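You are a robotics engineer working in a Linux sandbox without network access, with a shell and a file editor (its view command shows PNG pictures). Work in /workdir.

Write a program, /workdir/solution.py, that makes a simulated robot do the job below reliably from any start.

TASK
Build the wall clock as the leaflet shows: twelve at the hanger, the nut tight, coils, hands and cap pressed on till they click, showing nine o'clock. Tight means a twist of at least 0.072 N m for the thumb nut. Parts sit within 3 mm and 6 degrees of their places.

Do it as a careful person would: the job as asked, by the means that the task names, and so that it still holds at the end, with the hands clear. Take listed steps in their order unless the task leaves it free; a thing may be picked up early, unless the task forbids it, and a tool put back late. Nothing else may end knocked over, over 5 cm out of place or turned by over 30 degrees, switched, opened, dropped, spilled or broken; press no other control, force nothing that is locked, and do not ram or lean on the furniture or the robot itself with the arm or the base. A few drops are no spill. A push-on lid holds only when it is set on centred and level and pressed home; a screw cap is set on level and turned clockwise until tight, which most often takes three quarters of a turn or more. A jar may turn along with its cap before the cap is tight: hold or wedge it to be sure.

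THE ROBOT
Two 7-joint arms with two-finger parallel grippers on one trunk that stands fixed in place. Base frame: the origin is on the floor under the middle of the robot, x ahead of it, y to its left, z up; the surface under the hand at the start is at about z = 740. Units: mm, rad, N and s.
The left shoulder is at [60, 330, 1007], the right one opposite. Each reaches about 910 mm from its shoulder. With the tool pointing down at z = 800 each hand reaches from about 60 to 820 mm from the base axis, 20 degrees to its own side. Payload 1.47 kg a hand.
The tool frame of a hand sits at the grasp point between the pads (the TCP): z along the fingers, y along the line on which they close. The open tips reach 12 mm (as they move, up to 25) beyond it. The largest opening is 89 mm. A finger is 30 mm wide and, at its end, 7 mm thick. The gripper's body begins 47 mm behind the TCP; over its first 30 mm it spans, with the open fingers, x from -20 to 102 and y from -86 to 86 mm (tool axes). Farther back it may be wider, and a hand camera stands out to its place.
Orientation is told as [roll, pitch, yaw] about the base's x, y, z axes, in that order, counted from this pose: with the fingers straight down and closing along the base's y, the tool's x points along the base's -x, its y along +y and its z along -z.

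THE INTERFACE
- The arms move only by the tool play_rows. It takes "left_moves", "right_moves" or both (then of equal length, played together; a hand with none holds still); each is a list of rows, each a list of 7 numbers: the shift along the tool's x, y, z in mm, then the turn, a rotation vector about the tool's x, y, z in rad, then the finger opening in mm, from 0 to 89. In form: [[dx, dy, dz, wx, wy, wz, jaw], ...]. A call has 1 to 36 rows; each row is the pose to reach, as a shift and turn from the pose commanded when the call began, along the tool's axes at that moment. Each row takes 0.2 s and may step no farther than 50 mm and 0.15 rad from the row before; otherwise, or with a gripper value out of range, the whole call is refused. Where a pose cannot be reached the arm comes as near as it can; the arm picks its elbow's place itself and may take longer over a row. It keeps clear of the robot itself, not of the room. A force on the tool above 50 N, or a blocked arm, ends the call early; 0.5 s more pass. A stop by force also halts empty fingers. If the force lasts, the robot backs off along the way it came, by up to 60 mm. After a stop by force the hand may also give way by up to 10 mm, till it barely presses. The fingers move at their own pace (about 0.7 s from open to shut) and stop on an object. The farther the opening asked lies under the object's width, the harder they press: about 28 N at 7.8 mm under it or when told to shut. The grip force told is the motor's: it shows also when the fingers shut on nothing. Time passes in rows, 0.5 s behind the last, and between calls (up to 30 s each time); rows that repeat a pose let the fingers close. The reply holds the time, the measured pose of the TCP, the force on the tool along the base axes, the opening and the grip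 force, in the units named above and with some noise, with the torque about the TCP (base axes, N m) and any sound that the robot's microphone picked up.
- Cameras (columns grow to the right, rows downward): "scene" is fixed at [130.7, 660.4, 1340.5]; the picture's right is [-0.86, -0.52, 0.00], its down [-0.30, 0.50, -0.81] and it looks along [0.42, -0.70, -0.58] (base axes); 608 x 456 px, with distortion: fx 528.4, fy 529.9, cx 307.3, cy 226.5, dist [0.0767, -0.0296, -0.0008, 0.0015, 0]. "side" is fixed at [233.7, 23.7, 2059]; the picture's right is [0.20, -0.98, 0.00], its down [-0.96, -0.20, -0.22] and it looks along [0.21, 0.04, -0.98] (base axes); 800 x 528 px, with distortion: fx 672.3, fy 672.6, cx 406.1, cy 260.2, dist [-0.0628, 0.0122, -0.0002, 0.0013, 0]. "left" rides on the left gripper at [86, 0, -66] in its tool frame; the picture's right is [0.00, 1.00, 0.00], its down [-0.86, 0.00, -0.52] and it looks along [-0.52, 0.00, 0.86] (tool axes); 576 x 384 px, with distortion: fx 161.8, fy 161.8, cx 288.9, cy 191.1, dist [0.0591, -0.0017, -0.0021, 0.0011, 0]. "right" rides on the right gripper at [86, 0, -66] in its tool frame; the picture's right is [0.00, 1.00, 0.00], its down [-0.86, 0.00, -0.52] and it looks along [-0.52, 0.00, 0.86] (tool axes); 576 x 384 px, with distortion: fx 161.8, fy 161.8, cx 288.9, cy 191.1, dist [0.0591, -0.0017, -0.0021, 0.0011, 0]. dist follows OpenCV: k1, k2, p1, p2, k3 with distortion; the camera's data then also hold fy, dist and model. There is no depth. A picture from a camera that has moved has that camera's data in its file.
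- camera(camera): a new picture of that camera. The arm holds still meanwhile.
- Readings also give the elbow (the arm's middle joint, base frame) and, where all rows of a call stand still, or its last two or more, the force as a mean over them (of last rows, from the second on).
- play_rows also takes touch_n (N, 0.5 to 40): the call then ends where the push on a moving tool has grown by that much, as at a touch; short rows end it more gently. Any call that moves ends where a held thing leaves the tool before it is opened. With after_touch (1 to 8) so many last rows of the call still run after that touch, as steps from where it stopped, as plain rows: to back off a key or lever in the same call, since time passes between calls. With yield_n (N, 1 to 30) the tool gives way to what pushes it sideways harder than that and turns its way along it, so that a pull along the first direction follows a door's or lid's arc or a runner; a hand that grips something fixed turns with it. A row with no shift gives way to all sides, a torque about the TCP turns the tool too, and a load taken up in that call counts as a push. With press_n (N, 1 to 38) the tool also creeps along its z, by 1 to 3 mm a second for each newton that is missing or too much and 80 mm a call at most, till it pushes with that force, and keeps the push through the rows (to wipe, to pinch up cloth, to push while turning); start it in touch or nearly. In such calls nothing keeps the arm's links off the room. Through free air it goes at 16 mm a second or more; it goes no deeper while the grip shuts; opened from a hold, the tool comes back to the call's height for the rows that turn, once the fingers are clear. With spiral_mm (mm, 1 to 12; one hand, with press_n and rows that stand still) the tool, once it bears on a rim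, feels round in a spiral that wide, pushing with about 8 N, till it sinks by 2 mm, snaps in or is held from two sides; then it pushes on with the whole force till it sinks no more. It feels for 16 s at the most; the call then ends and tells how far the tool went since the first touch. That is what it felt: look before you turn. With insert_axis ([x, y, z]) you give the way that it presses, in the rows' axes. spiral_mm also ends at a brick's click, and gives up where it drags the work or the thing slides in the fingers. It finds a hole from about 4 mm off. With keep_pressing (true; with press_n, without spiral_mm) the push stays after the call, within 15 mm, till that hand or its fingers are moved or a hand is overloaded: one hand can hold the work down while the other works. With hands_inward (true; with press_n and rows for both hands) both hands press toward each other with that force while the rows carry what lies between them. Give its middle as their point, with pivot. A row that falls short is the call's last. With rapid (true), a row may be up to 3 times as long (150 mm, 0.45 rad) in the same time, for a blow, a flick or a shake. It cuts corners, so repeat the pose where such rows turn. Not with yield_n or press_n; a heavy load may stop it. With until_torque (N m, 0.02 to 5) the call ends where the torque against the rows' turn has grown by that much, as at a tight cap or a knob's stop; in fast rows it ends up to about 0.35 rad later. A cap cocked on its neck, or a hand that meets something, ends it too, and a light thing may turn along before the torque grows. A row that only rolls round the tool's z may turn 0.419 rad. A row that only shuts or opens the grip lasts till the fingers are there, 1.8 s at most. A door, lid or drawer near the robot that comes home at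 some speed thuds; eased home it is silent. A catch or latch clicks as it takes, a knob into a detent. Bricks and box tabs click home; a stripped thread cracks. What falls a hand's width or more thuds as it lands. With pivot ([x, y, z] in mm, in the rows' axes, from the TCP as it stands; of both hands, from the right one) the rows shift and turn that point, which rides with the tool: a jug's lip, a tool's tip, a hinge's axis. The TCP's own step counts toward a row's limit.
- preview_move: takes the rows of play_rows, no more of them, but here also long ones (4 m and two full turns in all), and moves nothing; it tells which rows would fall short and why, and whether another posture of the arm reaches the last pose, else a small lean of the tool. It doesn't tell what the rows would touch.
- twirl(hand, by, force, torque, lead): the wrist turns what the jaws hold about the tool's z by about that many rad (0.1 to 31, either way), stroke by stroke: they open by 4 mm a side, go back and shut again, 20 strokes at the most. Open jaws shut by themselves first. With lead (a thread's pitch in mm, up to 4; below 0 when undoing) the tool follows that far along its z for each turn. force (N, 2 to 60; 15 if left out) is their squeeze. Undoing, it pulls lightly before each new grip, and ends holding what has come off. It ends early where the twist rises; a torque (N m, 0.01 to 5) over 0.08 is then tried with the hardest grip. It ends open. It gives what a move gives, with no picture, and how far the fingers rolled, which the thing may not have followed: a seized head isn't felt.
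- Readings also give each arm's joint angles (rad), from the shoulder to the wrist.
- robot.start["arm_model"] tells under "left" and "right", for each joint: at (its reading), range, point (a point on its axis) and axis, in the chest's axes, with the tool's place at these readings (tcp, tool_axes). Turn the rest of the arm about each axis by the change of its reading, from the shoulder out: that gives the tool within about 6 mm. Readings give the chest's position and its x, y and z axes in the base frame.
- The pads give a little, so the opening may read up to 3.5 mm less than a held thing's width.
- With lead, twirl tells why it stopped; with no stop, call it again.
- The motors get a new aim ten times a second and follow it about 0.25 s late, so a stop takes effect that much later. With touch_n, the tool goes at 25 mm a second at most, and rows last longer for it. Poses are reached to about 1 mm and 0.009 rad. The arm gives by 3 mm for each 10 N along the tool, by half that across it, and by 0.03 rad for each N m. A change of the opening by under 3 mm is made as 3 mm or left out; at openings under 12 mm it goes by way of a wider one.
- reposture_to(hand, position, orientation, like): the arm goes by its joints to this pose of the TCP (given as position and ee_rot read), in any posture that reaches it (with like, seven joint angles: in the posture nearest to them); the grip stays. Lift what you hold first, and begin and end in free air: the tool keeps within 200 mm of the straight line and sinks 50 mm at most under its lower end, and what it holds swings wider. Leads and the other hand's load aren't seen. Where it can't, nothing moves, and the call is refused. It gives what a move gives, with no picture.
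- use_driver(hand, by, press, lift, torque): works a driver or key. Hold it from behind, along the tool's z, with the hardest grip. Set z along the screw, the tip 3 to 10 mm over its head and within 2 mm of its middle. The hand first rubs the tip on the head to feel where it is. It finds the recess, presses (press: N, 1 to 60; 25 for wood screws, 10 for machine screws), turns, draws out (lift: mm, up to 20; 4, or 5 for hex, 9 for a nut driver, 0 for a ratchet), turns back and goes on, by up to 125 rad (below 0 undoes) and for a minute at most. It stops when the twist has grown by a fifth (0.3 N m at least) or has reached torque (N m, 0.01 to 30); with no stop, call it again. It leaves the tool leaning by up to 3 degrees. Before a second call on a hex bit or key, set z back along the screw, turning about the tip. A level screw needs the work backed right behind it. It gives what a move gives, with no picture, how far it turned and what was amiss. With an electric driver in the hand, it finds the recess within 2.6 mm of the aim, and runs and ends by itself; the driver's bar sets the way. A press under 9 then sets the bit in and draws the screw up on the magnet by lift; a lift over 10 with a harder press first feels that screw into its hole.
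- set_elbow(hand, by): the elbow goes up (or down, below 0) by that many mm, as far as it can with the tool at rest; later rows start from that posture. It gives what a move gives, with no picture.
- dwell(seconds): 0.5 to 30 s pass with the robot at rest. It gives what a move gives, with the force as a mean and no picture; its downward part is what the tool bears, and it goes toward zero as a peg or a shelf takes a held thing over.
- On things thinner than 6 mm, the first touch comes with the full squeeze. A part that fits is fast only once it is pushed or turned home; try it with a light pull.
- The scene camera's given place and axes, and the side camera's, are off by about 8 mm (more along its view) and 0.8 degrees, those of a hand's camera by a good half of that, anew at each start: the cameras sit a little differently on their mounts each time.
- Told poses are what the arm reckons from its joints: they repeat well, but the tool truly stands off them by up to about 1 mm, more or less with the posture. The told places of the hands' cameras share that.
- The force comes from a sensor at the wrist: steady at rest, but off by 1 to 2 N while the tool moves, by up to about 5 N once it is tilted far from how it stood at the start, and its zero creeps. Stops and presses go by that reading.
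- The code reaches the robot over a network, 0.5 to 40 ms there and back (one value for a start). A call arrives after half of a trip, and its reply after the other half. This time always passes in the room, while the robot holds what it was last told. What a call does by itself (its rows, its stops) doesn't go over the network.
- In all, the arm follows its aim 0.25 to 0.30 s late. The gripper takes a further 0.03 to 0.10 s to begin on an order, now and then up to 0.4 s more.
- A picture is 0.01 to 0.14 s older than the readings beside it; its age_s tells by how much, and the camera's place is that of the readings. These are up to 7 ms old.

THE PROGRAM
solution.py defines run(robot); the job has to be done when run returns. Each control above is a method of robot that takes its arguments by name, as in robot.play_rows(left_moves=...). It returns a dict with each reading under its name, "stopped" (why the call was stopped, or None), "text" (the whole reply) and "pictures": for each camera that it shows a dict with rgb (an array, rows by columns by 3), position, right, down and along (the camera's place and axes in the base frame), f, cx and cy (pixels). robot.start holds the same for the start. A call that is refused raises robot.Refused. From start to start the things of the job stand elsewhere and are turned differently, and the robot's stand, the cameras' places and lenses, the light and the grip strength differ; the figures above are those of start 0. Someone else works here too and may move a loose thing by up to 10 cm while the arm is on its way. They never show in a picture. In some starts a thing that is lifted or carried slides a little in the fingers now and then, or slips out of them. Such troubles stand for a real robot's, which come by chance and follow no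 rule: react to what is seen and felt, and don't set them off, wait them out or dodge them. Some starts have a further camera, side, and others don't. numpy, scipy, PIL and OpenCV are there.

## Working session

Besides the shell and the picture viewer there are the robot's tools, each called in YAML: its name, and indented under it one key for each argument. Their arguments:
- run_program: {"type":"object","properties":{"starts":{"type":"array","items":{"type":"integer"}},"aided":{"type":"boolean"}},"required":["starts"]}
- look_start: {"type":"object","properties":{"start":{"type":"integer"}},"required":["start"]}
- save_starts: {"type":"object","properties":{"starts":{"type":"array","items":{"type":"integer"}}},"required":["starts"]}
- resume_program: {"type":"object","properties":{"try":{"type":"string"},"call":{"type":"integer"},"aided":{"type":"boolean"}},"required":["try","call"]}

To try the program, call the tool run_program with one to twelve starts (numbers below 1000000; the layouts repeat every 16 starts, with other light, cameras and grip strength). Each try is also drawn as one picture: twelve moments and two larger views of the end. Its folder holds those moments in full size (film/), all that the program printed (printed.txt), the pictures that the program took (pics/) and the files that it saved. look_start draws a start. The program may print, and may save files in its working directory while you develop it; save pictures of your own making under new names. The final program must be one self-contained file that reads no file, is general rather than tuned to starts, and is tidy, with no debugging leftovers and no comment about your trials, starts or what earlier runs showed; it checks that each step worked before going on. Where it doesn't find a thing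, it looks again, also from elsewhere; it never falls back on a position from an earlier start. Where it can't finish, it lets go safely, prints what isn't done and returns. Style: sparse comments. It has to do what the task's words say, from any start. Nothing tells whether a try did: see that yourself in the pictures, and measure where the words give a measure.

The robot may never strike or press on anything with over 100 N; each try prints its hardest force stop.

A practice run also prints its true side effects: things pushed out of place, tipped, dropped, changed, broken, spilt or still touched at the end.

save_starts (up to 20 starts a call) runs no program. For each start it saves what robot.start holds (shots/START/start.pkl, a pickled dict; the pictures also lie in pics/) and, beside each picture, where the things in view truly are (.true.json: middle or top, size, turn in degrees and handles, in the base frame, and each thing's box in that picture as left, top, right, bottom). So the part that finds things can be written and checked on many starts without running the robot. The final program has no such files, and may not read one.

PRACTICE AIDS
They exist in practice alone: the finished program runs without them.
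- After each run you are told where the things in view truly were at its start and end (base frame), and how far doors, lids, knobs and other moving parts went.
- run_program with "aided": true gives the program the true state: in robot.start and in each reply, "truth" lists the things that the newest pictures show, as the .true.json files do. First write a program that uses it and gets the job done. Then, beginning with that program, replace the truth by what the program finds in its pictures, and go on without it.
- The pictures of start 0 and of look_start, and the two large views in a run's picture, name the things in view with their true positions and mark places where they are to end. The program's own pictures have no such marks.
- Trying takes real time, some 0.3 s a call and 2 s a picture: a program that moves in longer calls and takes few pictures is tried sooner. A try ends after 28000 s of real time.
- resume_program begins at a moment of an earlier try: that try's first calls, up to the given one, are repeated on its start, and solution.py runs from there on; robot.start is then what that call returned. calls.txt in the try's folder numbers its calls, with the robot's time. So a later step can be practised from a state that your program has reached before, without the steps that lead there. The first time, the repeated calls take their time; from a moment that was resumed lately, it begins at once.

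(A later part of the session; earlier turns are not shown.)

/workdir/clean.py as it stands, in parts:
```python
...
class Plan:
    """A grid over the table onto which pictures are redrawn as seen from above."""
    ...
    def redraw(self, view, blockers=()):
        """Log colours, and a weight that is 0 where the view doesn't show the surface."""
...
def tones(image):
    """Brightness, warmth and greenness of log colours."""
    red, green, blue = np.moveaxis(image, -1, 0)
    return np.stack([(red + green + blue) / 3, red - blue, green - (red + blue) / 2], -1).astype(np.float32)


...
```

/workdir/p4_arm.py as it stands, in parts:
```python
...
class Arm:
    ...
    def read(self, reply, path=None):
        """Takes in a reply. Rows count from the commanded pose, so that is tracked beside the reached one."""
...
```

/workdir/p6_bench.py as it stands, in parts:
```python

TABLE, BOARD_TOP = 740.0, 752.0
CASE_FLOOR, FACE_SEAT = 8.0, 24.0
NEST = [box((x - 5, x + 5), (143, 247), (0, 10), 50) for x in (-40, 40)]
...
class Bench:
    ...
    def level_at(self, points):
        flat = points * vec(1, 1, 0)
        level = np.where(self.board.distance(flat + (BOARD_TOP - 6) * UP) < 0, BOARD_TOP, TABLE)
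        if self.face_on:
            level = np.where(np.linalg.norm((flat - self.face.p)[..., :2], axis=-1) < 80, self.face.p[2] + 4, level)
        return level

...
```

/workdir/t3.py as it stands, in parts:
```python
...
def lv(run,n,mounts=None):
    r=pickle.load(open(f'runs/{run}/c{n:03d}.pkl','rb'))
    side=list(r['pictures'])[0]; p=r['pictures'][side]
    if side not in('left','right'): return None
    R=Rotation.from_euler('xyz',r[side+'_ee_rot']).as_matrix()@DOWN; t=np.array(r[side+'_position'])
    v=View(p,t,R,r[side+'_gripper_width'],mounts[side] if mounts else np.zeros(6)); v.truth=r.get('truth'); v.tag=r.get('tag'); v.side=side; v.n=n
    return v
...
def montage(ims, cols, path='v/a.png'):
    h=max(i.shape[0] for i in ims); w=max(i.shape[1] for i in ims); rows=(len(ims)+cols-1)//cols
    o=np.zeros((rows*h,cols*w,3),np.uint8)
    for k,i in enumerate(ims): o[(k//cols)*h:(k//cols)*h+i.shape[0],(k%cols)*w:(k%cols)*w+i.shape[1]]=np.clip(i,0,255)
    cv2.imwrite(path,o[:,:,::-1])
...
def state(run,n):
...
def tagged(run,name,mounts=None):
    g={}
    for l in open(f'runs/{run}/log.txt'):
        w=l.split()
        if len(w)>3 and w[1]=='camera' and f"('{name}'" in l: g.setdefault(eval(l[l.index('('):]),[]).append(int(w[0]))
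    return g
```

```bash
cd /workdir && cat dev2.py devlog.py mk.sh clean.py lg.sh t3.py lay.py
```

```text
import time as _time, traceback as _tb, functools as _ft
np.set_printoptions(precision=2, suppress=True, linewidth=200)
_G = {}
_KIND = {'coil': 'hour coil', 'nut': 'thumb nut', 'cap': 'pearl cap', 'hour': 'hour hand', 'minute': 'minute hand', 'movement': 'clock movement', 'dial': 'pink clock face', 'face': 'pink clock face', 'case': 'clock case', 'board': 'green work board'}
_CTR = {'coil': (0, 0, 8.2), 'nut': (0, 0, 4), 'cap': (0, 0, 5.7), 'hour': (12.5, 0, 3.5), 'minute': (20, 0, 3.5), 'movement': (-8, 0, 24.3), 'dial': (0, 0, 6.4), 'face': (0, 0, 6.4), 'case': (13, 0, 17), 'board': (0, 0, 5)}
_YAW = {'hour': 180, 'minute': 90, 'movement': 90, 'dial': 90, 'face': 90}
def _say(*a):
    r = _G['r']; print('  #%d t%.0f' % (r.n, r.last.get('t', 0)), *a, flush=True); print('   >>>', *a, file=r.log, flush=True)
def _desc(b):
    if b is None: return 'None'
    s = '%s p%s yaw %.1f tilt %.0f sc %.2f' % (b.kind, b.p.round(1), math.degrees(b.yaw), math.degrees(b.tilt), b.score)
    ts = [t for t in _G['r'].truth.values() if t['name'] == _KIND.get(b.kind)]
    if ts:
        c = b.world(vec(*_CTR[b.kind])); t = min(ts, key=lambda t: np.linalg.norm(c - t['centre']))
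        s += ' | err %s T%d' % ((c - t['centre']).round(1), t['tilt'])
        if b.kind in _YAW: s += ' dyaw %.1f' % wrap(math.degrees(b.yaw) - t['yaw'] - _YAW[b.kind], 360)
    return s
def _spy(owner, name, show, tag=True):
    f = owner[name] if isinstance(owner, dict) else getattr(owner, name)
    @_ft.wraps(f)
    def g(*a, **k):
        r = _G['r']; old = r.tag; t0 = _time.process_time()
        if tag: r.tag = (name, next((x if isinstance(x, str) else x.kind for x in a if isinstance(x, (str, Body))), ''), r.n)
        try: out = f(*a, **k)
        finally: r.tag = old
        if show:
            text = show(out, *a, **k)
            if text: _say(name, text, '[%.1fs]' % (_time.process_time() - t0))
        return out
    if isinstance(owner, dict): owner[name] = g
    else: setattr(owner, name, g)
def _grasp(g): return 'None' if not g else 'az %.0f lean %.0f x_up %.2f pt %s jaw %.0f' % (math.degrees(bearing(g.axes[:, 0])), math.degrees(math.acos(-g.axes[2, 2] * .99999)), g.axes[2, 0], g.point.round(1), g.jaw)
def _state(j):
    _pickle.dump(dict(bench=_flat(j.bench), mounts={a.side: a.mount for a in (j.left, j.right)}), open('s%03d.pkl' % _G['r'].n, 'wb'))
def _flat(b):
    f = lambda x: None if x is None else (x.kind, x.p, x.axes, [f(s) for s in x.solids if isinstance(s, Body)])
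    return dict(board=f(b.board), case=f(b.case), face=f(b.face), movement=f(b.movement), face_on=b.face_on, spots=[(s.p, s.strength, s.unlike) for s in b.spots])
_g = globals()
_spy(Job, 'overview', lambda o, j: ' / '.join(_desc(b) for b in (j.bench.board, j.bench.case, j.bench.face, j.bench.movement)))
_spy(Job, 'prepare', lambda o, j: 'mounts %s %s' % (j.left.mount * [1, 1, 1, 100, 100, 100], j.right.mount * [1, 1, 1, 100, 100, 100]))
_spy(Job, 'survey', lambda o, j: ' '.join('%s(%d,%d|%.2f|%.1f)' % (min(s.unlike, key=s.unlike.get), *s.p[:2], s.strength, min(s.unlike.values())) for s in j.bench.spots))
_spy(Job, 'sight_face', lambda o, j, **k: _desc(j.bench.face))
_spy(Job, 'sight_case', lambda o, j: _desc(j.bench.case))
_spy(Job, 'sight_post', lambda o, j, *a: '%s clock %s' % (_desc(o[0]), _desc(j.bench.face)))
_spy(Job, 'examine', lambda o, j, k, p: _state(j) or '%s at %s -> %s' % (k, p.round(), _desc(o)))
_spy(_g, 'locate', lambda o, *a: ' '.join('(T%.0f %.2f)' % (math.degrees(b.tilt), b.score) for b in o[:5]) + ' ' + (_desc(o[0]) if o else ''), False)
_spy(_g, 'plan_fitting', lambda o, *a: _grasp(o), False)
_spy(_g, 'plan_ferry', lambda o, *a: '%s %s' % (o[0] and o[0].side, _grasp(o[1])), False)
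_spy(_g, 'plan_laying', lambda o, b, a, h, s: 'None' if o is None else '%s z_axis %s -> %s' % (o[0].round(1), o[1][:, 2], _desc(h.riding(*o))), False)
_spy(_g, 'held_as_seen', lambda o, b, v: 'expected %s seen %s' % (b.p.round(1), _desc(o)), False)
_spy(Job, 'descend_and_shut', lambda o, j, a, *r: '%s width %.1f' % (a.side, a.width))
_spy(Job, 'hover', lambda o, j, *a: _state(j) or '%s' % o.round(1))
_spy(Job, 'ease_in', lambda o, j, p, *a: 'off %s' % (j.left.p - p).round(1))
_spy(Job, 'press_home', lambda o, j: '%s foot %s' % (o, j.left.carried.p.round(1)))
_spy(Arm, 'lower', lambda o, a, p, *r, **k: a.held and 'short %.1f foot %s F %s' % (o, a.carried.p.round(1), a.force), False)
_fit0 = fit
def fit(body, views, *a, **k):
    p0 = body.p.copy(); out = _fit0(body, views, *a, **k)
    if len(views) == 1: _say('  fit1', out.kind, 'shift', (out.p - p0).round(1), 'tool', (views[0].tool.T @ (out.p - p0)).round(1), 'sc %.2f' % out.score)
    return out
_run0 = run
def run(robot):
    _G['r'] = robot
    import builtins, sys
    keep = open('out.txt', 'w')
    def tee(*a, file=None, flush=False):
        builtins.print(*a, file=file or keep, flush=True)
        if file is None and not str(a[0]).startswith('  #'): builtins.print('#%d' % robot.n, *a)
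    _g['print'] = tee
    try: _run0(robot)
    except Exception: print(_tb.format_exc())
    _say('END')


import pickle as _pickle
_ARM_MODEL = {'left': {'at': [0.47176, -0.10681, 0.03508, 2.03174, 0.00401, 1.21632, -2.63597], 'range': [[-3.05433, 3.05433], [-2.02458, 2.05949], [-3.05433, 3.05433], [-0.05236, 3.15905], [-3.05433, 3.05433], [-1.65806, 3.10669], [-3.05433, 3.05433]], 'point': [[60.0, 330.0, 0.0], [60.0, 330.0, 0.0], [32.2, 344.2, 291.3], [77.8, 318.8, 296.9], [382.3, 150.0, 250.8], [382.3, 150.0, 250.8], [448.8, 113.2, 153.8]], 'axis': [[0.0, 0.0, -1.0], [0.4545, 0.8908, 0.0], [0.0949, -0.0484, -0.9943], [0.4853, 0.8743, 0.0037], [-0.8207, 0.454, 0.3469], [0.4841, 0.875, 0.0], [-0.0002, 0.0001, 1.0]], 'slides': [False, False, False, False, False, False, False], 'tcp': [448.8, 113.2, 4.0], 'tool_axes': [[-1.0, -0.0003, -0.0002], [-0.0003, 1.0, -0.0001], [0.0002, -0.0001, -1.0]]}, 'right': {'at': [1.71636, -0.81629, -1.17286, 2.0272, -0.73775, 1.52193, -2.4014], 'range': [[-3.05433, 3.05433], [-2.02458, 2.05949], [-3.05433, 3.05433], [-0.05236, 3.15905], [-3.05433, 3.05433], [-1.65806, 3.10669], [-3.05433, 3.05433]], 'point': [[60.0, -330.0, 0.0], [60.0, -330.0, 0.0], [91.0, -541.2, 200.7], [136.8, -520.4, 215.5], [426.7, -326.3, 256.2], [426.7, -326.3, 256.2], [482.8, -275.1, 159.2]], 'axis': [[0.0, 0.0, 1.0], [-0.9894, -0.1451, 0.0], [0.1057, -0.7209, 0.685], [-0.475, 0.5686, 0.6716], [0.7376, 0.6735, -0.0485], [-0.6743, 0.7385, -0.0002], [0.0003, 0.0001, -1.0]], 'slides': [False, False, False, False, False, False, False], 'tcp': [482.9, -275.1, 9.4], 'tool_axes': [[-1.0, 0.0001, -0.0003], [0.0001, 1.0, 0.0001], [0.0003, 0.0001, -1.0]]}}
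class _Log:
    def __init__(s, robot):
        s._r = robot; s.start = dict(robot.start); s.start.setdefault('arm_model', _ARM_MODEL); s.Refused = robot.Refused; s.n = 0; s.tag = None; s.last = robot.start; s.k = 0; s.log = open('log.txt', 'w'); s.truth = {}
    def __getattr__(s, name):
        f = getattr(s._r, name)
        def call(**kw):
            r = f(**kw); s.n += 1
            if r.get('truth'):
                names = {t['name'] for t in r['truth']}
                s.truth = {k: t for k, t in s.truth.items() if t['name'] not in names}
                s.truth.update({(t['name'], tuple(t['centre'])): t for t in r['truth']})
            if name == 'camera':
                s.k += 1
                _pickle.dump(dict(s.last, pictures=r['pictures'], truth=r.get('truth'), tag=s.tag), open('c%03d.pkl' % s.n, 'wb'))
                print(s.n, 'camera', kw['camera'], s.tag, file=s.log); return r
            if 'left_position' in r: s.last = r
            short = ' '.join('%s=%s' % (k.replace('_moves', ''), np.round(v, 2).tolist() if isinstance(v, (list, float)) and 'moves' not in k else v if 'moves' not in k else (len(v), [round(x, 2) for x in v[-1]])) for k, v in kw.items() if k != 'like')
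            std = ('t:', 'left_', 'right_', 'chest', 'left joints', 'right joints')
            extra = [l for l in r['text'].split('\n') if not l.split(':')[0].endswith(('position', 'rot', 'force', 'torque', 'width', 'angles', 'elbow', 'axes', 'z of', 'truth')) and not l.startswith('t:')]
            side = 'right' if ('right_moves' in kw or 'right' in (kw.get('hand'), kw.get('camera'))) else 'left'
            print(s.n, name, short, '->', r.get('t'), *[r.get(side + k) for k in ('_position', '_ee_rot', '_force', '_ft_torque', '_gripper_width', '_gripper_force')], extra, file=s.log, flush=True)
            return r
        return call
_run = run
def run(robot):
    _run(_Log(robot))
#!/bin/sh
cd /workdir
cat p1_base.py p2_shapes.py p3_view.py p4_arm.py p5_find.py p6_bench.py p6_read.py p7_job.py > clean.py
if [ "$1" = final ]; then cp clean.py solution.py; else cat clean.py $1 dev2.py devlog.py > solution.py; fi
python3 -m py_compile solution.py
import itertools
import math
from functools import cached_property

import cv2
import numpy as np
from scipy import ndimage
from scipy.spatial.transform import Rotation

DOWN = np.diag([-1.0, 1.0, -1.0])
UP = np.array([0.0, 0.0, 1.0])
LENS_PLACE = np.array([86.3, 0.0, -66.5])
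LENS_AXES = np.array([[0, -0.856, -0.517], [1, 0, 0], [0, -0.517, 0.856]])
rad = math.radians


def vec(*values):
    return np.array(values, float)


def unit(v):
    return v / np.linalg.norm(v, axis=-1, keepdims=True)


def wrap(angle, period=2 * math.pi):
    return (angle + period / 2) % period - period / 2


def heading(angle):
    return vec(math.cos(angle), math.sin(angle), 0)


def bearing(v):
    return math.atan2(v[1], v[0])


def spin(rotvec):
    return cv2.Rodrigues(np.asarray(rotvec, float))[0]


def spin_of(matrix):
    return Rotation.from_matrix(matrix).as_rotvec()


def leaning(towards, tilt, yaw=0.0):
    return spin(heading(towards + math.pi / 2) * tilt) @ spin(UP * yaw)


def tool_axes(azimuth, tilt=0.0):
    """Fingers down with the camera toward azimuth; a positive tilt raises the camera."""
    return spin(UP * (azimuth + math.pi)) @ spin([0, tilt, 0]) @ DOWN


def tip_depth(jaw):
    return math.sqrt(55.0 ** 2 - (jaw / 2 - 9) ** 2) - 30.04


def straight(start, goal, step=40.0):
    shift, turn = goal[0] - start[0], spin_of(goal[1] @ start[1].T)
    count = max(1, math.ceil(np.linalg.norm(shift) / step), math.ceil(np.linalg.norm(turn) / 0.14))
    return [(start[0] + shift * k / count, spin(turn * k / count) @ start[1]) for k in range(1, count + 1)]


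class Chain:
    def __init__(self, start, side):
        model = start["arm_model"][side]
        chest, origin = np.array(start["chest axes"]).T, np.array(start["chest position"])
        self.at, self.range = np.array(model["at"]), np.array(model["range"])
        self.points = np.array(model["point"] + [model["tcp"]]) @ chest.T + origin
        self.axes = unit(np.array(model["axis"]) @ chest.T)
        self.tool = Rotation.from_matrix(chest @ np.array(model["tool_axes"]).T).as_matrix()

    def forward(self, q):
        turned, points, axes = np.eye(3), [self.points[0]], []
        for i in range(7):
            axes.append(turned @ self.axes[i])
            turned = turned @ spin(self.axes[i] * (q[i] - self.at[i]))
            points.append(points[-1] + turned @ (self.points[i + 1] - self.points[i]))
        return np.array(points), np.array(axes), turned @ self.tool

    def solve(self, p, axes, q):
        q = np.array(q, float)
        for _ in range(40):
            points, joint_axes, tool = self.forward(q)
            error = np.r_[(p - points[7]) / 300, spin_of(axes @ tool.T), -q[2]]
            if np.abs(error).max() < 5e-4:
                return q
            jac = np.vstack([np.cross(joint_axes, points[7] - points[:7]).T / 300, joint_axes.T, np.eye(7)[2]])
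            step = np.linalg.solve(jac.T @ jac + 1e-4 * np.eye(7), jac.T @ error)
            q += step * min(1, 0.4 / np.abs(step).max())
        return None

    def posture(self, p, axes):
        """Joint angles with the elbow straight up, or None where the pose is out of easy reach."""
        azimuth = bearing(p - 247 * axes[:, 2] - self.points[0])
        q = vec(azimuth * self.axes[0][2], 0.4, 0, 1.7, 0, 1.0, 0)
        _, joint_axes, tool = self.forward(q)
        q[6] = spin_of(axes @ tool.T) @ joint_axes[6]
        q = self.solve(p, axes, q)
        if q is None:
            return None
        q = wrap(q)
        inside = (q > self.range[:, 0] + 0.1) & (q < self.range[:, 1] - 0.1)
        return q if inside.all() and q[3] > 0.62 else None


def line(a, b, gap=1.5):
    a, b = np.array(a, float), np.array(b, float)
    count = max(2, round(np.linalg.norm(b - a) / gap))
    shares = (np.arange(count)[:, None] + 0.5) / count
    return np.c_[a + shares * (b - a), np.tile(unit(b - a), (count, 1))]


def circle(centre, radius, axis=UP, gap=1.5):
    angles = np.linspace(0, 2 * math.pi, int(np.clip(2 * math.pi * radius / gap, 10, 120)), endpoint=False)[:, None]
    first = unit(np.cross(axis, vec(0.31, 0.89, 0.13)))
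    outward = np.cos(angles) * first + np.sin(angles) * np.cross(axis, first)
    return np.c_[centre + radius * outward, np.cross(axis, outward)]


class Tube:
    """Solids give their distance to points, and the edges seen from an eye as rows of point and tangent."""

    def __init__(self, radius, low, high, hole=0.0, at=(0.0, 0.0)):
        self.radius, self.low, self.high, self.hole, self.at = radius, low, high, hole, vec(*at, 0)
        self.rims = np.vstack([circle(self.at + z * UP, r) for z in (low, high) for r in (radius, hole) if r])

    def distance(self, p):
        r = np.hypot(p[..., 0] - self.at[0], p[..., 1] - self.at[1])
        across = np.maximum(r - self.radius, self.hole - r) if self.hole else r - self.radius
        return np.maximum(across, np.maximum(self.low - p[..., 2], p[..., 2] - self.high))

    def edges(self, eye):
        towards = eye - self.at
        swing = math.acos(min(1, self.radius / max(1e-6, math.hypot(*towards[:2]))))
        feet = [self.at + self.radius * heading(bearing(towards) + side * swing) for side in (-1, 1) if swing]
        return np.vstack([self.rims] + [line(foot + self.low * UP, foot + self.high * UP) for foot in feet])


class Prism:
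    def __init__(self, corners, low, high, gap=2.0):
        self.low, self.high = low, high
        feet = np.c_[corners, np.zeros(len(corners))]
        ends = np.roll(feet, -1, 0)
        self.normals = unit(np.cross(ends - feet, UP))
        self.levels = (self.normals * feet).sum(1)
        self.lines = np.vstack([line(a + z * UP, b + z * UP, gap) for a, b in zip(feet, ends) for z in (low, high)]
                               + [line(a + low * UP, a + high * UP, gap) for a in feet if high - low > 5])

    def distance(self, p):
        return np.maximum((p @ self.normals.T - self.levels).max(-1), np.maximum(self.low - p[..., 2], p[..., 2] - self.high))

    def edges(self, eye):
        return self.lines


def box(xs, ys, zs, gap=3.0):
    return Prism([(xs[0], ys[0]), (xs[1], ys[0]), (xs[1], ys[1]), (xs[0], ys[1])], *zs, gap)


def pointer(half, shoulder, length, thick):
< truncated lines 271-1438 >
...arm.held = held_as_seen(arm.carried, arm.look()).within(arm.p, arm.axes)
        p, axes = tool_for(arm.held, goal.p, goal.axes)
        arm.move(p + height * UP, axes)
        return p

    def fit_movement(self):
        bench, arm = self.bench, self.left
        self.fetch("movement", [Body("movement", bench.case.p + CASE_FLOOR * UP, bench.case.axes)])
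        self.sight_case()
        goal = Body("movement", bench.case.p + CASE_FLOOR * UP, bench.case.axes)
        p = self.hover(goal, 16)
        self.ease_in(p, 2.0, 16)
        self.release(arm, 8)
        bench.movement = goal
        views = self.sight_case()
        fit(goal, views, others=[bench.case])
        if goal.score < 0.3 or np.linalg.norm(goal.p - bench.case.p - CASE_FLOOR * UP) > 2.5:
            raise Trouble("the movement isn't in its bay")

    def fit_face(self):
        bench, arm = self.bench, self.left
        self.sight_face()
        face = bench.face
        goal = Body("dial", vec(*bench.movement.p[:2], BOARD_TOP + FACE_SEAT), bench.case.axes)
        dial = Body("dial", face.p, face.axes)
        p, axes = plan_pinch(bench, arm, dial, goal)
        self.descend_and_shut(arm, dial, p, axes, 26, 8)
        arm.move(arm.aim + 30 * UP, step=8)
        p = self.hover(goal, 40)
        arm.lower(p + 16 * UP)
        self.creep(p, 16, 8)
        arm.lower(p - 0.5 * UP, 12, 3)
        self.release(arm, 10)
        face.p, face.axes = goal.p, goal.axes
        bench.movement, bench.face_on = None, True
        face.solids = face.solids + [Body("pin", pin) for pin in PINS] + [Body("shaft", (CASE_FLOOR - FACE_SEAT) * UP)]

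    def creep(self, p, high, low):
        arm = self.left
        arm.lower(p + low * UP, 20, 3, 0.5)

    def ease_in(self, p, play, slow):
        """Lowers the held part; where it stands on the top of its post, it feels round lightly till it slips on."""
        arm = self.left
        for radius in (1.0, 1.0, 2.0, 2.0, None):
            if arm.lower(p - 1.5 * UP, slow, 3.0) - 1.5 < play:
                return
            if radius:
                turns = np.sqrt(np.linspace(0, 1, 33))
                level = vec(*p[:2], arm.p[2])
                rows = [level + radius * share * heading(18 * share) for share in turns] + [level] * 2
                arm.play([(row, arm.aim_axes) for row in rows], press_n=3.0)
                p = vec(*arm.p[:2], p[2])
        raise Trouble(f"the {NAMES[arm.held.kind]} doesn't go on")

    def press_home(self):
        """Pushes till the part clicks, aiming a little toward the shoulder because the loaded arm stretches out."""
        arm = self.left
        way = 0.38 * unit((arm.shoulder - arm.p) * vec(1, 1, 0)) - UP
        for force in (18, 25, 32):
            if "snap" in arm.move(arm.aim + (force / 3 + 5) * way, step=1.2, touch_n=force)["text"]:
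                return True
        return False

    def fit_small(self, kind, pin=None):
        bench, arm, clock = self.bench, self.left, self.bench.face
        seat, play = SEATS[kind]
        at = (CASE_FLOOR - FACE_SEAT) * UP if pin is None else pin

        def goals(post):
            yaws = [clock.yaw + POINTING[kind]] if kind in POINTING else np.radians(np.arange(0, 360, 7.5))
            return [Body(kind, vec(*post[:2], clock.p[2] + seat), spin(UP * yaw)) for yaw in yaws]

        self.fetch(kind, goals(clock.world(at)))
        post, _ = self.sight_post("shaft" if pin is None else "pin", at)
        goal = seat_for(bench, arm, arm.held, goals(post.p))
        if goal is None:
            raise Trouble(f"the {NAMES[kind]} lies awkwardly in the fingers")
        top = 9.6 if pin is not None else 32.4
        p = self.hover(goal, top - seat + 6)
        self.ease_in(p, play, 40)
        if kind == "nut":
            self.screw_down(p)
        else:
            if "snap" not in arm.reply["text"] and not self.press_home():
                raise Trouble(f"the {NAMES[kind]} didn't click")
            self.release(arm)
        clock.solids = clock.solids + [goal.within(clock.p, clock.axes)]

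    def screw_down(self, seated):
        arm = self.left
        axes, arm.held = arm.aim_axes, None
        for _ in range(7):
            reply = arm.read(self.robot.twirl(hand=arm.side, by=12.0, force=20.0, torque=0.1, lead=0.8))
            arm.jaw = arm.width
            if "rose to the torque" in reply["text"]:
                arm.move(arm.aim + 45 * UP, step=12)
                return
            arm.move(vec(*seated[:2], max(seated[2], arm.p[2])), axes, step=2)
        raise Unfinished("the nut doesn't tighten")

    def recover(self):
        for arm in (self.left, self.right):
            if arm.held:
                arm.move(arm.aim + 40 * UP, step=10)
                if arm.width > 4:
                    self.lay_down(arm)
                else:
                    self.expect(arm.carried)
                    arm.held = None

    def attempt(self, step, *arguments):
        for _ in range(5):
            try:
                return step(*arguments)
            except Trouble as trouble:
                print("again:", trouble)
                self.recover()
        raise Unfinished("it went wrong too often")


def run(robot):
    job = Job(robot)
    steps = [("getting ready", job.prepare), ("movement", job.fit_movement), ("face", job.fit_face)]
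    steps += [("coil", job.fit_small, "coil", pin) for pin in PINS]
    steps += [(kind, job.fit_small, kind) for kind in ("nut", "hour", "minute", "cap")]
    try:
        while steps:
            job.attempt(*steps[0][1:])
            steps.pop(0)
    except (Unfinished, Trouble) as reason:
        print(f"Stopped: {reason}. Not done:", ", ".join(step[0] for step in steps))
    job.park(job.busy)
#!/bin/sh
# lg.sh RUN lo hi : raw log between calls
awk -v lo=$2 -v hi=$3 '{if ($1 ~ /^[0-9]+$/) n=$1; if (n>=lo && n<=hi) print}' /workdir/runs/$1/log.txt | sed 's/; the commanded pose now lies on the row.s line, as far along as the tool got//; s/the force on the tool changed by as much as was asked/TOUCH/; s/play_rows //' | cut -c1-${4:-230}
import pickle, glob, re, sys, os, time
os.chdir('/workdir')
for _f in sorted(glob.glob('p[1-9]_*.py')): exec(compile(open(_f).read(),_f,'exec'))
np.set_printoptions(precision=2,suppress=True,linewidth=170)
DATA={2:'007_start2',**{s:f'008_start{s}' for s in (0,1,3,4,6,7,11,13,14,15)}}
def lv(run,n,mounts=None):
    r=pickle.load(open(f'runs/{run}/c{n:03d}.pkl','rb'))
    side=list(r['pictures'])[0]; p=r['pictures'][side]
    if side not in('left','right'): return None
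    R=Rotation.from_euler('xyz',r[side+'_ee_rot']).as_matrix()@DOWN; t=np.array(r[side+'_position'])
    v=View(p,t,R,r[side+'_gripper_width'],mounts[side] if mounts else np.zeros(6)); v.truth=r.get('truth'); v.tag=r.get('tag'); v.side=side; v.n=n
    return v
def views(run,mounts=None,tag=None):
    out=[]
    for l in open(f'runs/{run}/log.txt'):
        w=l.split()
        if w[1]=='camera' and w[2] in('left','right') and (tag is None or tag in l): out.append(lv(run,int(w[0]),mounts))
    return out
def group(vs):
    g={}
    for v in vs:
        if isinstance(v.tag,tuple): g.setdefault((v.tag[0],tuple(v.tag[1])),[]).append(v)
    return g
def montage(ims, cols, path='v/a.png'):
    h=max(i.shape[0] for i in ims); w=max(i.shape[1] for i in ims); rows=(len(ims)+cols-1)//cols
    o=np.zeros((rows*h,cols*w,3),np.uint8)
    for k,i in enumerate(ims): o[(k//cols)*h:(k//cols)*h+i.shape[0],(k%cols)*w:(k%cols)*w+i.shape[1]]=np.clip(i,0,255)
    cv2.imwrite(path,o[:,:,::-1])
def zoom(v,c,half,S,pts=(),gamma=1.0,text=None):
    u0,v0=np.clip(np.round(v.project(np.array(c,float))).astype(int),0,[576,384])-half
    pad=cv2.copyMakeBorder(v.rgb,200,200,200,200,0)
    im=np.clip(cv2.resize(pad[v0+200:v0+200+2*half,u0+200:u0+200+2*half],None,fx=S,fy=S,interpolation=cv2.INTER_CUBIC),0,255)
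    im=(255*(im/255.)**gamma).astype(np.uint8)
    cols=[(255,0,0),(0,0,255),(255,0,255),(0,200,255),(255,255,0),(0,255,0)]
    for k,P in enumerate(pts):
        for uv in (v.project(np.array(P,float).reshape(-1,3))-[u0,v0]+0.5)*S-0.5: cv2.circle(im,tuple(np.round(uv).astype(int)),1,cols[k%6],-1)
    if text: cv2.putText(im,str(text),(2,11),0,0.4,(255,255,0),1)
    return im
def elev(v,c,z0,z1,half,S,gamma=1.0):
    d=v.place-np.array([c[0],c[1],0]); d[2]=0; d=unit(d); e=np.cross(UP,d)
    a,b=np.meshgrid(np.arange(-half,half,1/S),np.arange(z1,z0,-1/S))
    uv=v.project(vec(c[0],c[1],0)+a[...,None]*e+b[...,None]*UP).astype(np.float32)
    im=(255*(np.clip(cv2.remap(v.rgb,uv[...,0],uv[...,1],cv2.INTER_CUBIC),0,255)/255)**gamma).astype(np.uint8)
    for z in range(z0,z1):
        if z%2==0:
            for y in range(-half+half%2,half,2): cv2.circle(im,(int((y+half)*S),int((z1-z)*S)),2 if (z%10==0 or y==0) else 1,(255,0,0) if z%10==0 else (0,0,255),-1)
    return im
MOUNTS=pickle.load(open('mounts.pkl','rb'))
KIND={'hour coil':'coil','thumb nut':'nut','pearl cap':'cap','hour hand':'hour','minute hand':'minute','clock movement':'movement'}
def true_body(t):
    k=KIND[t['name']]; yaw=rad(t['yaw'])+{'hour':math.pi,'minute':math.pi/2,'movement':math.pi/2}.get(k,0)
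    off={'hour':12.5,'minute':20,'movement':-8}.get(k,0)
    return Body(k,vec(*t['centre'][:2],t['foot_top_z'][0])-off*heading(yaw),spin(UP*yaw))
def truth_of(vs,name,c):
    ts=[t for v in vs for t in v.truth if t['name']==name]
    return min(ts,key=lambda t:np.linalg.norm(np.array(t['centre'])-c)) if ts else None
def ortho(v,b,z,xs,ys,S,gamma=0.7):
    x,y=np.meshgrid(np.arange(xs[0],xs[1],1/S),np.arange(ys[1],ys[0],-1/S))
    uv=v.project(b.world(np.stack([x,y,z+0*x],-1))).astype(np.float32)
    im=(255*(np.clip(cv2.remap(v.rgb,uv[...,0],uv[...,1],cv2.INTER_CUBIC),0,255)/255)**gamma).astype(np.uint8)
    for xx in range(xs[0],xs[1],2):
        for yy in range(ys[0],ys[1],2): cv2.circle(im,(int((xx-xs[0])*S),int((ys[1]-yy)*S)),1 if xx%10==0 or yy==0 else 0,(255,0,0),-1)
    return im
def state(run,n):
    fs=sorted(glob.glob(f'runs/{run}/s[0-9]*.pkl')); f=min(fs,key=lambda f:abs(int(re.search(r's(\d+)\.pkl',f)[1])-n))
    d=pickle.load(open(f,'rb')); b=Bench()
    def mk(x):
        if x is None: return None
        o=Body(x[0],x[1],x[2]); o.solids=o.solids+[mk(s) for s in x[3]]; return o
    for k in('board','case','face','movement'): setattr(b,k,mk(d['bench'][k]))
    b.face_on=d['bench']['face_on']
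    for p,st,un in d['bench']['spots']:
        s=Spot(p,st,np.zeros(4)); s.unlike=un; b.spots.append(s)
    return b,d['mounts']
def tagged(run,name,mounts=None):
    g={}
    for l in open(f'runs/{run}/log.txt'):
        w=l.split()
        if len(w)>3 and w[1]=='camera' and f"('{name}'" in l: g.setdefault(eval(l[l.index('('):]),[]).append(int(w[0]))
    return g
import json,glob,numpy as np
for s in range(16):
    T={}
    for f in glob.glob(f'shots/{s}/pics/*.true.json'):
        d=json.load(open(f)); d=d if isinstance(d,list) else d.get('things',d)
        for t in d: T[(t['name'],tuple(t['centre']))]=t
    T=list(T.values()); b=[t for t in T if t['name']=='green work board'][0]['centre']
    print(s,'board',b[:2],' | '.join('%s %d,%d,%d y%d%s'%(t['name'].split()[-1 if t['name'].split()[-1] not in('hand',) else 0][:4],*t['centre'],t['yaw'],' T%d'%t['tilt'] if t['tilt']>3 else '') for t in sorted(T,key=lambda t:t['name']) if t['name'] not in('green work board','clock case','pink clock face')))
```

```bash
cd /workdir && python3 lay.py | cut -c1-330; ls runs | tail -20; cat s13.py s14.py
```

```text
0 board [593.0, 90.0] move 706,-112,776 y91 | coil 438,20,748 y-64 | coil 426,-100,747 y-155 T139 | coil 543,-35,760 y-90 | coil 543,-95,760 y-90 | hour 610,-72,755 y-98 | minu 638,-193,755 y-141 | cap 361,-47,746 y-148 | nut 519,-138,756 y101
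1 board [593.0, 140.0] move 664,-41,776 y-80 | coil 431,25,748 y21 | coil 407,-21,748 y-117 | coil 535,25,760 y-141 | coil 543,-45,760 y-90 | hour 587,-19,755 y127 | minu 674,-149,751 y-51 T20 | cap 455,-81,758 y63 | nut 504,-164,744 y-23 T180
2 board [593.0, 90.0] move 707,-38,776 y69 | coil 488,-35,760 y-90 | coil 458,-90,760 y149 | coil 543,-35,760 y-90 | coil 543,-95,760 y-90 | hour 669,-134,755 y19 | minu 587,-193,754 y-15 T27 | cap 441,-169,746 y109 T132 | nut 543,-155,756 y-90
3 board [693.0, 140.0] move 817,176,776 y-86 | coil 525,58,748 y79 | coil 532,-9,747 y-73 T139 | coil 632,11,760 y-135 | coil 643,-45,760 y-90 | hour 697,-7,755 y-92 | minu 741,-123,755 y-68 | cap 427,-25,746 y21 | nut 643,-105,756 y-90
4 board [593.0, 140.0] move 714,-14,776 y-5 | coil 420,-5,748 y-25 | coil 409,-71,748 y-153 | coil 543,15,760 y-90 | coil 543,-45,760 y-90 | hour 610,-22,755 y-98 | minu 665,-101,755 y-43 | cap 523,-155,746 y96 T92 | nut 543,-105,756 y-90
5 board [643.0, 140.0] move 760,-33,776 y41 | coil 470,106,748 y8 | coil 473,-34,748 y92 | coil 593,15,760 y-90 | coil 561,-37,760 y-33 | hour 660,-22,755 y-98 | minu 660,-93,755 y50 | cap 507,-99,758 y28 | nut 593,-105,756 y-90
6 board [643.0, 140.0] move 717,-24,776 y174 | coil 478,85,748 y75 | coil 517,-16,760 y160 | coil 563,20,760 y180 | coil 593,-45,760 y-90 | hour 660,-23,755 y-98 | minu 636,-101,755 y-149 | cap 552,-164,746 y-73 T67 | nut 593,-105,756 y-90
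7 board [643.0, 140.0] move 765,51,776 y176 | coil 490,94,752 y118 T32 | coil 476,-33,748 y-98 | coil 574,31,760 y173 | coil 584,-11,760 y-67 | hour 632,-32,755 y-172 | minu 642,-106,755 y-41 | cap 380,-70,746 y10 | nut 584,-130,756 y29
8 board [643.0, 140.0] move 733,7,776 y12 | coil 514,9,760 y-94 | coil 548,-71,760 y31 | coil 593,15,760 y-90 | coil 593,-45,760 y-90 | hour 631,-29,755 y94 | minu 738,-104,755 y-60 | cap 599,-179,746 y-72 | nut 593,-105,756 y-90
9 board [593.0, 90.0] move 680,-79,776 y113 | coil 436,-15,748 y-81 | coil 390,-83,748 y-65 | coil 506,-17,760 y-4 | coil 543,-95,760 y-90 | hour 610,-72,755 y-98 | minu 633,-153,755 y-84 | cap 331,-87,746 y-83 | nut 523,-160,756 y123
10 board [643.0, 140.0] move 763,160,776 y24 | coil 483,-9,748 y17 | coil 520,-52,760 y154 | coil 593,15,760 y-90 | coil 564,-40,760 y110 | hour 656,-41,755 y-41 | minu 686,-126,755 y-96 | cap 356,-45,746 y-52 | nut 548,-137,756 y-118
11 board [643.0, 40.0] move 754,-119,776 y29 | coil 473,-2,748 y-100 | coil 541,-106,760 y-50 | coil 593,-85,760 y-90 | coil 593,-145,760 y-90 | hour 655,-127,755 y68 | minu 617,-190,755 y110 | cap 470,-195,746 y88 T155 | nut 561,-216,756 y151
12 board [643.0, 90.0] move 775,119,776 y-2 | coil 509,-17,760 y-67 | coil 504,-93,760 y-172 | coil 574,-15,760 y-100 | coil 593,-95,760 y-90 | hour 638,-103,755 y77 | minu 752,-169,755 y-6 | cap 554,-148,758 y115 | nut 576,-183,756 y-27
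13 board [593.0, 140.0] move 719,104,776 y-16 | coil 395,30,748 y113 | coil 440,-67,753 y-89 T35 | coil 543,15,760 y-90 | coil 543,-45,760 y-90 | hour 588,-7,755 y-135 | minu 663,-96,755 y-159 | cap 476,-154,746 y-106 | nut 543,-105,756 y-90
14 board [643.0, 140.0] move 772,-14,776 y-9 | coil 538,15,760 y-90 | coil 552,-33,760 y8 | coil 593,15,760 y-90 | coil 593,-45,760 y-90 | hour 711,-50,755 y70 | minu 669,-148,752 y26 T23 | cap 490,-112,746 y-67 | nut 577,-85,756 y-77
15 board [593.0, 140.0] move 656,-66,776 y106 | coil 488,15,760 y-90 | coil 458,-27,760 y101 | coil 543,15,760 y-90 | coil 513,-45,760 y-120 | hour 587,-31,755 y-48 | minu 665,-147,745 y-98 T56 | cap 465,-81,758 y-56 | nut 543,-105,756 y-90
008_start14
008_start15
008_start3
008_start4
008_start6
008_start7
009_start10
010_start10
011_start10
012_start10
013_start10
014_start10
015_start10
016_start0
016_start1
016_start2
016_start3
016_start4
016_start7
017_start2
exec(open('/workdir/t3.py').read())
run=sys.argv[1]; ims=[]
G=tagged(run,'examine')
for n in map(int,sys.argv[2].split(',')):
    key=[k for k,v in G.items() if v[0]-3<=n<=v[-1]+1][-1]; b,m=state(run,G[key][-1]); vs=[lv(run,k,m) for k in G[key]]
    name=[k for k,v in KIND.items() if v==key[1]][0]; t=truth_of(vs,name,vs[0].tcp)
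    ims+=[zoom(v,t['centre'],50,2,[],gamma=0.8,text=(v.n,v.side)) for v in vs]+[np.zeros((200,200,3))]*(7-len(vs))
montage(ims,7)
exec(open('/workdir/t3.py').read())
want=sys.argv[1].split(',')
for run in sys.argv[2:]:
  run=os.path.basename(run.rstrip('/'))
  for key,ns in tagged(run,'examine').items():
    k=key[1]
    if k not in want: continue
    b,m=state(run,ns[-1]); vs=[lv(run,n,m) for n in ns]
    name=[n for n,v in KIND.items() if v==k][0]; t=truth_of(vs,name,vs[0].tcp)
    if t is None or not vs[0].sees(np.array(t['centre'])): continue
    for use in ([vs[:4]]+([vs] if len(vs)>4 and k=='cap' else [])):
        t0=time.time(); c=np.array(t['centre'],float)
        place=c+vec(-18,-5,0) if k=='movement' else update_spots(b,use,k,c)
        if place is None: print(run,ns[-1],k,'no spot'); continue
        r=locate(k,place,use,b.level_at,[b.board]); x=r[0]
        ctr=x.world({'coil':(0,0,8.2),'nut':(0,0,4),'cap':(0,0,5.7),'hour':(12.5,0,3.5),'minute':(20,0,3.5),'movement':(-8,0,24.3)}[k]*np.ones(3))
        alt=[y for y in r if y.axes[:,2]@x.axes[:,2]<0.8]
        print(run,ns[-1],len(use),k,'err',(ctr-c).round(1),'tilt',t['tilt'],round(57.3*x.tilt),'sc %.2f'%x.score,[(round(57.3*y.tilt),round(float(y.score),2)) for y in alt[:2]],'%.1f'%(time.time()-t0))
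```

View /workdir/start0/pics/000_scene.png

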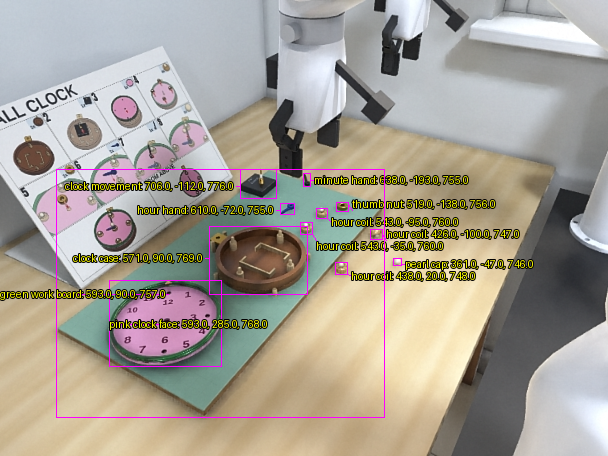

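```bash
cd /workdir && cat > fix1.py <<'EOF'
import re
s=open('p6_bench.py').read()
s=s.replace("TABLE, BOARD_TOP = 740.0, 752.0\n","")
open('p6_bench.py','w').write(s)
EOF
python3 fix1.py && cat > s20.py <<'EOF'
exec(open('/workdir/t3.py').read())
run='015_start10'
G=tagged(run,'sight_post'); print(list(G.items()))
key=list(G)[-1]; b,m=state(run,G[key][-1]); vs=[lv(run,n,m) for n in G[key]]
plan=Plan(b.face.p,0,(-100,100),(-100,100),0.7,lambda p:b.level_at(p)+1)
ims=[]
for v in vs[:2]:
    im,w=plan.redraw(v); t=tones(im)
    ims+=[np.exp(im)-12]+[np.repeat(((t[...,k]-o)*g+128)[...,None],3,2) for k,o,g in((0,4.7,120),(1,0,200),(2,0,300))]
    r=np.linalg.norm((plan.points-b.face.p)[...,:2],axis=-1); print(np.percentile(t[(r<70)&(w>0)],[2,10,50,90,98],axis=0).T)
montage(ims,4)
EOF
python3 s20.py
```

```text
[(('sight_post', 'pin', 171), [173, 175, 177]), (('sight_post', 'pin', 201), [203, 205, 207]), (('sight_post', 'pin', 231), [233, 235, 237]), (('sight_post', 'pin', 262), [264, 268, 270]), (('sight_post', 'pin', 299), [301, 305, 307]), (('sight_post', 'shaft', 328), [330, 332, 334]), (('sight_post', 'shaft', 414), [416, 418, 420]), (('sight_post', 'shaft', 554), [558, 560, 562]), (('sight_post', 'shaft', 610), [612, 614, 616])]
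[[ 4.06  4.56  5.18  5.36  5.44]
 [-0.34  0.08  0.13  0.46  0.69]
 [-0.42 -0.29 -0.26 -0.02  0.09]]
[[ 4.15  4.56  5.2   5.4   5.45]
 [-0.15  0.06  0.11  0.42  0.7 ]
 [-0.35 -0.28 -0.25 -0.03  0.08]]
```

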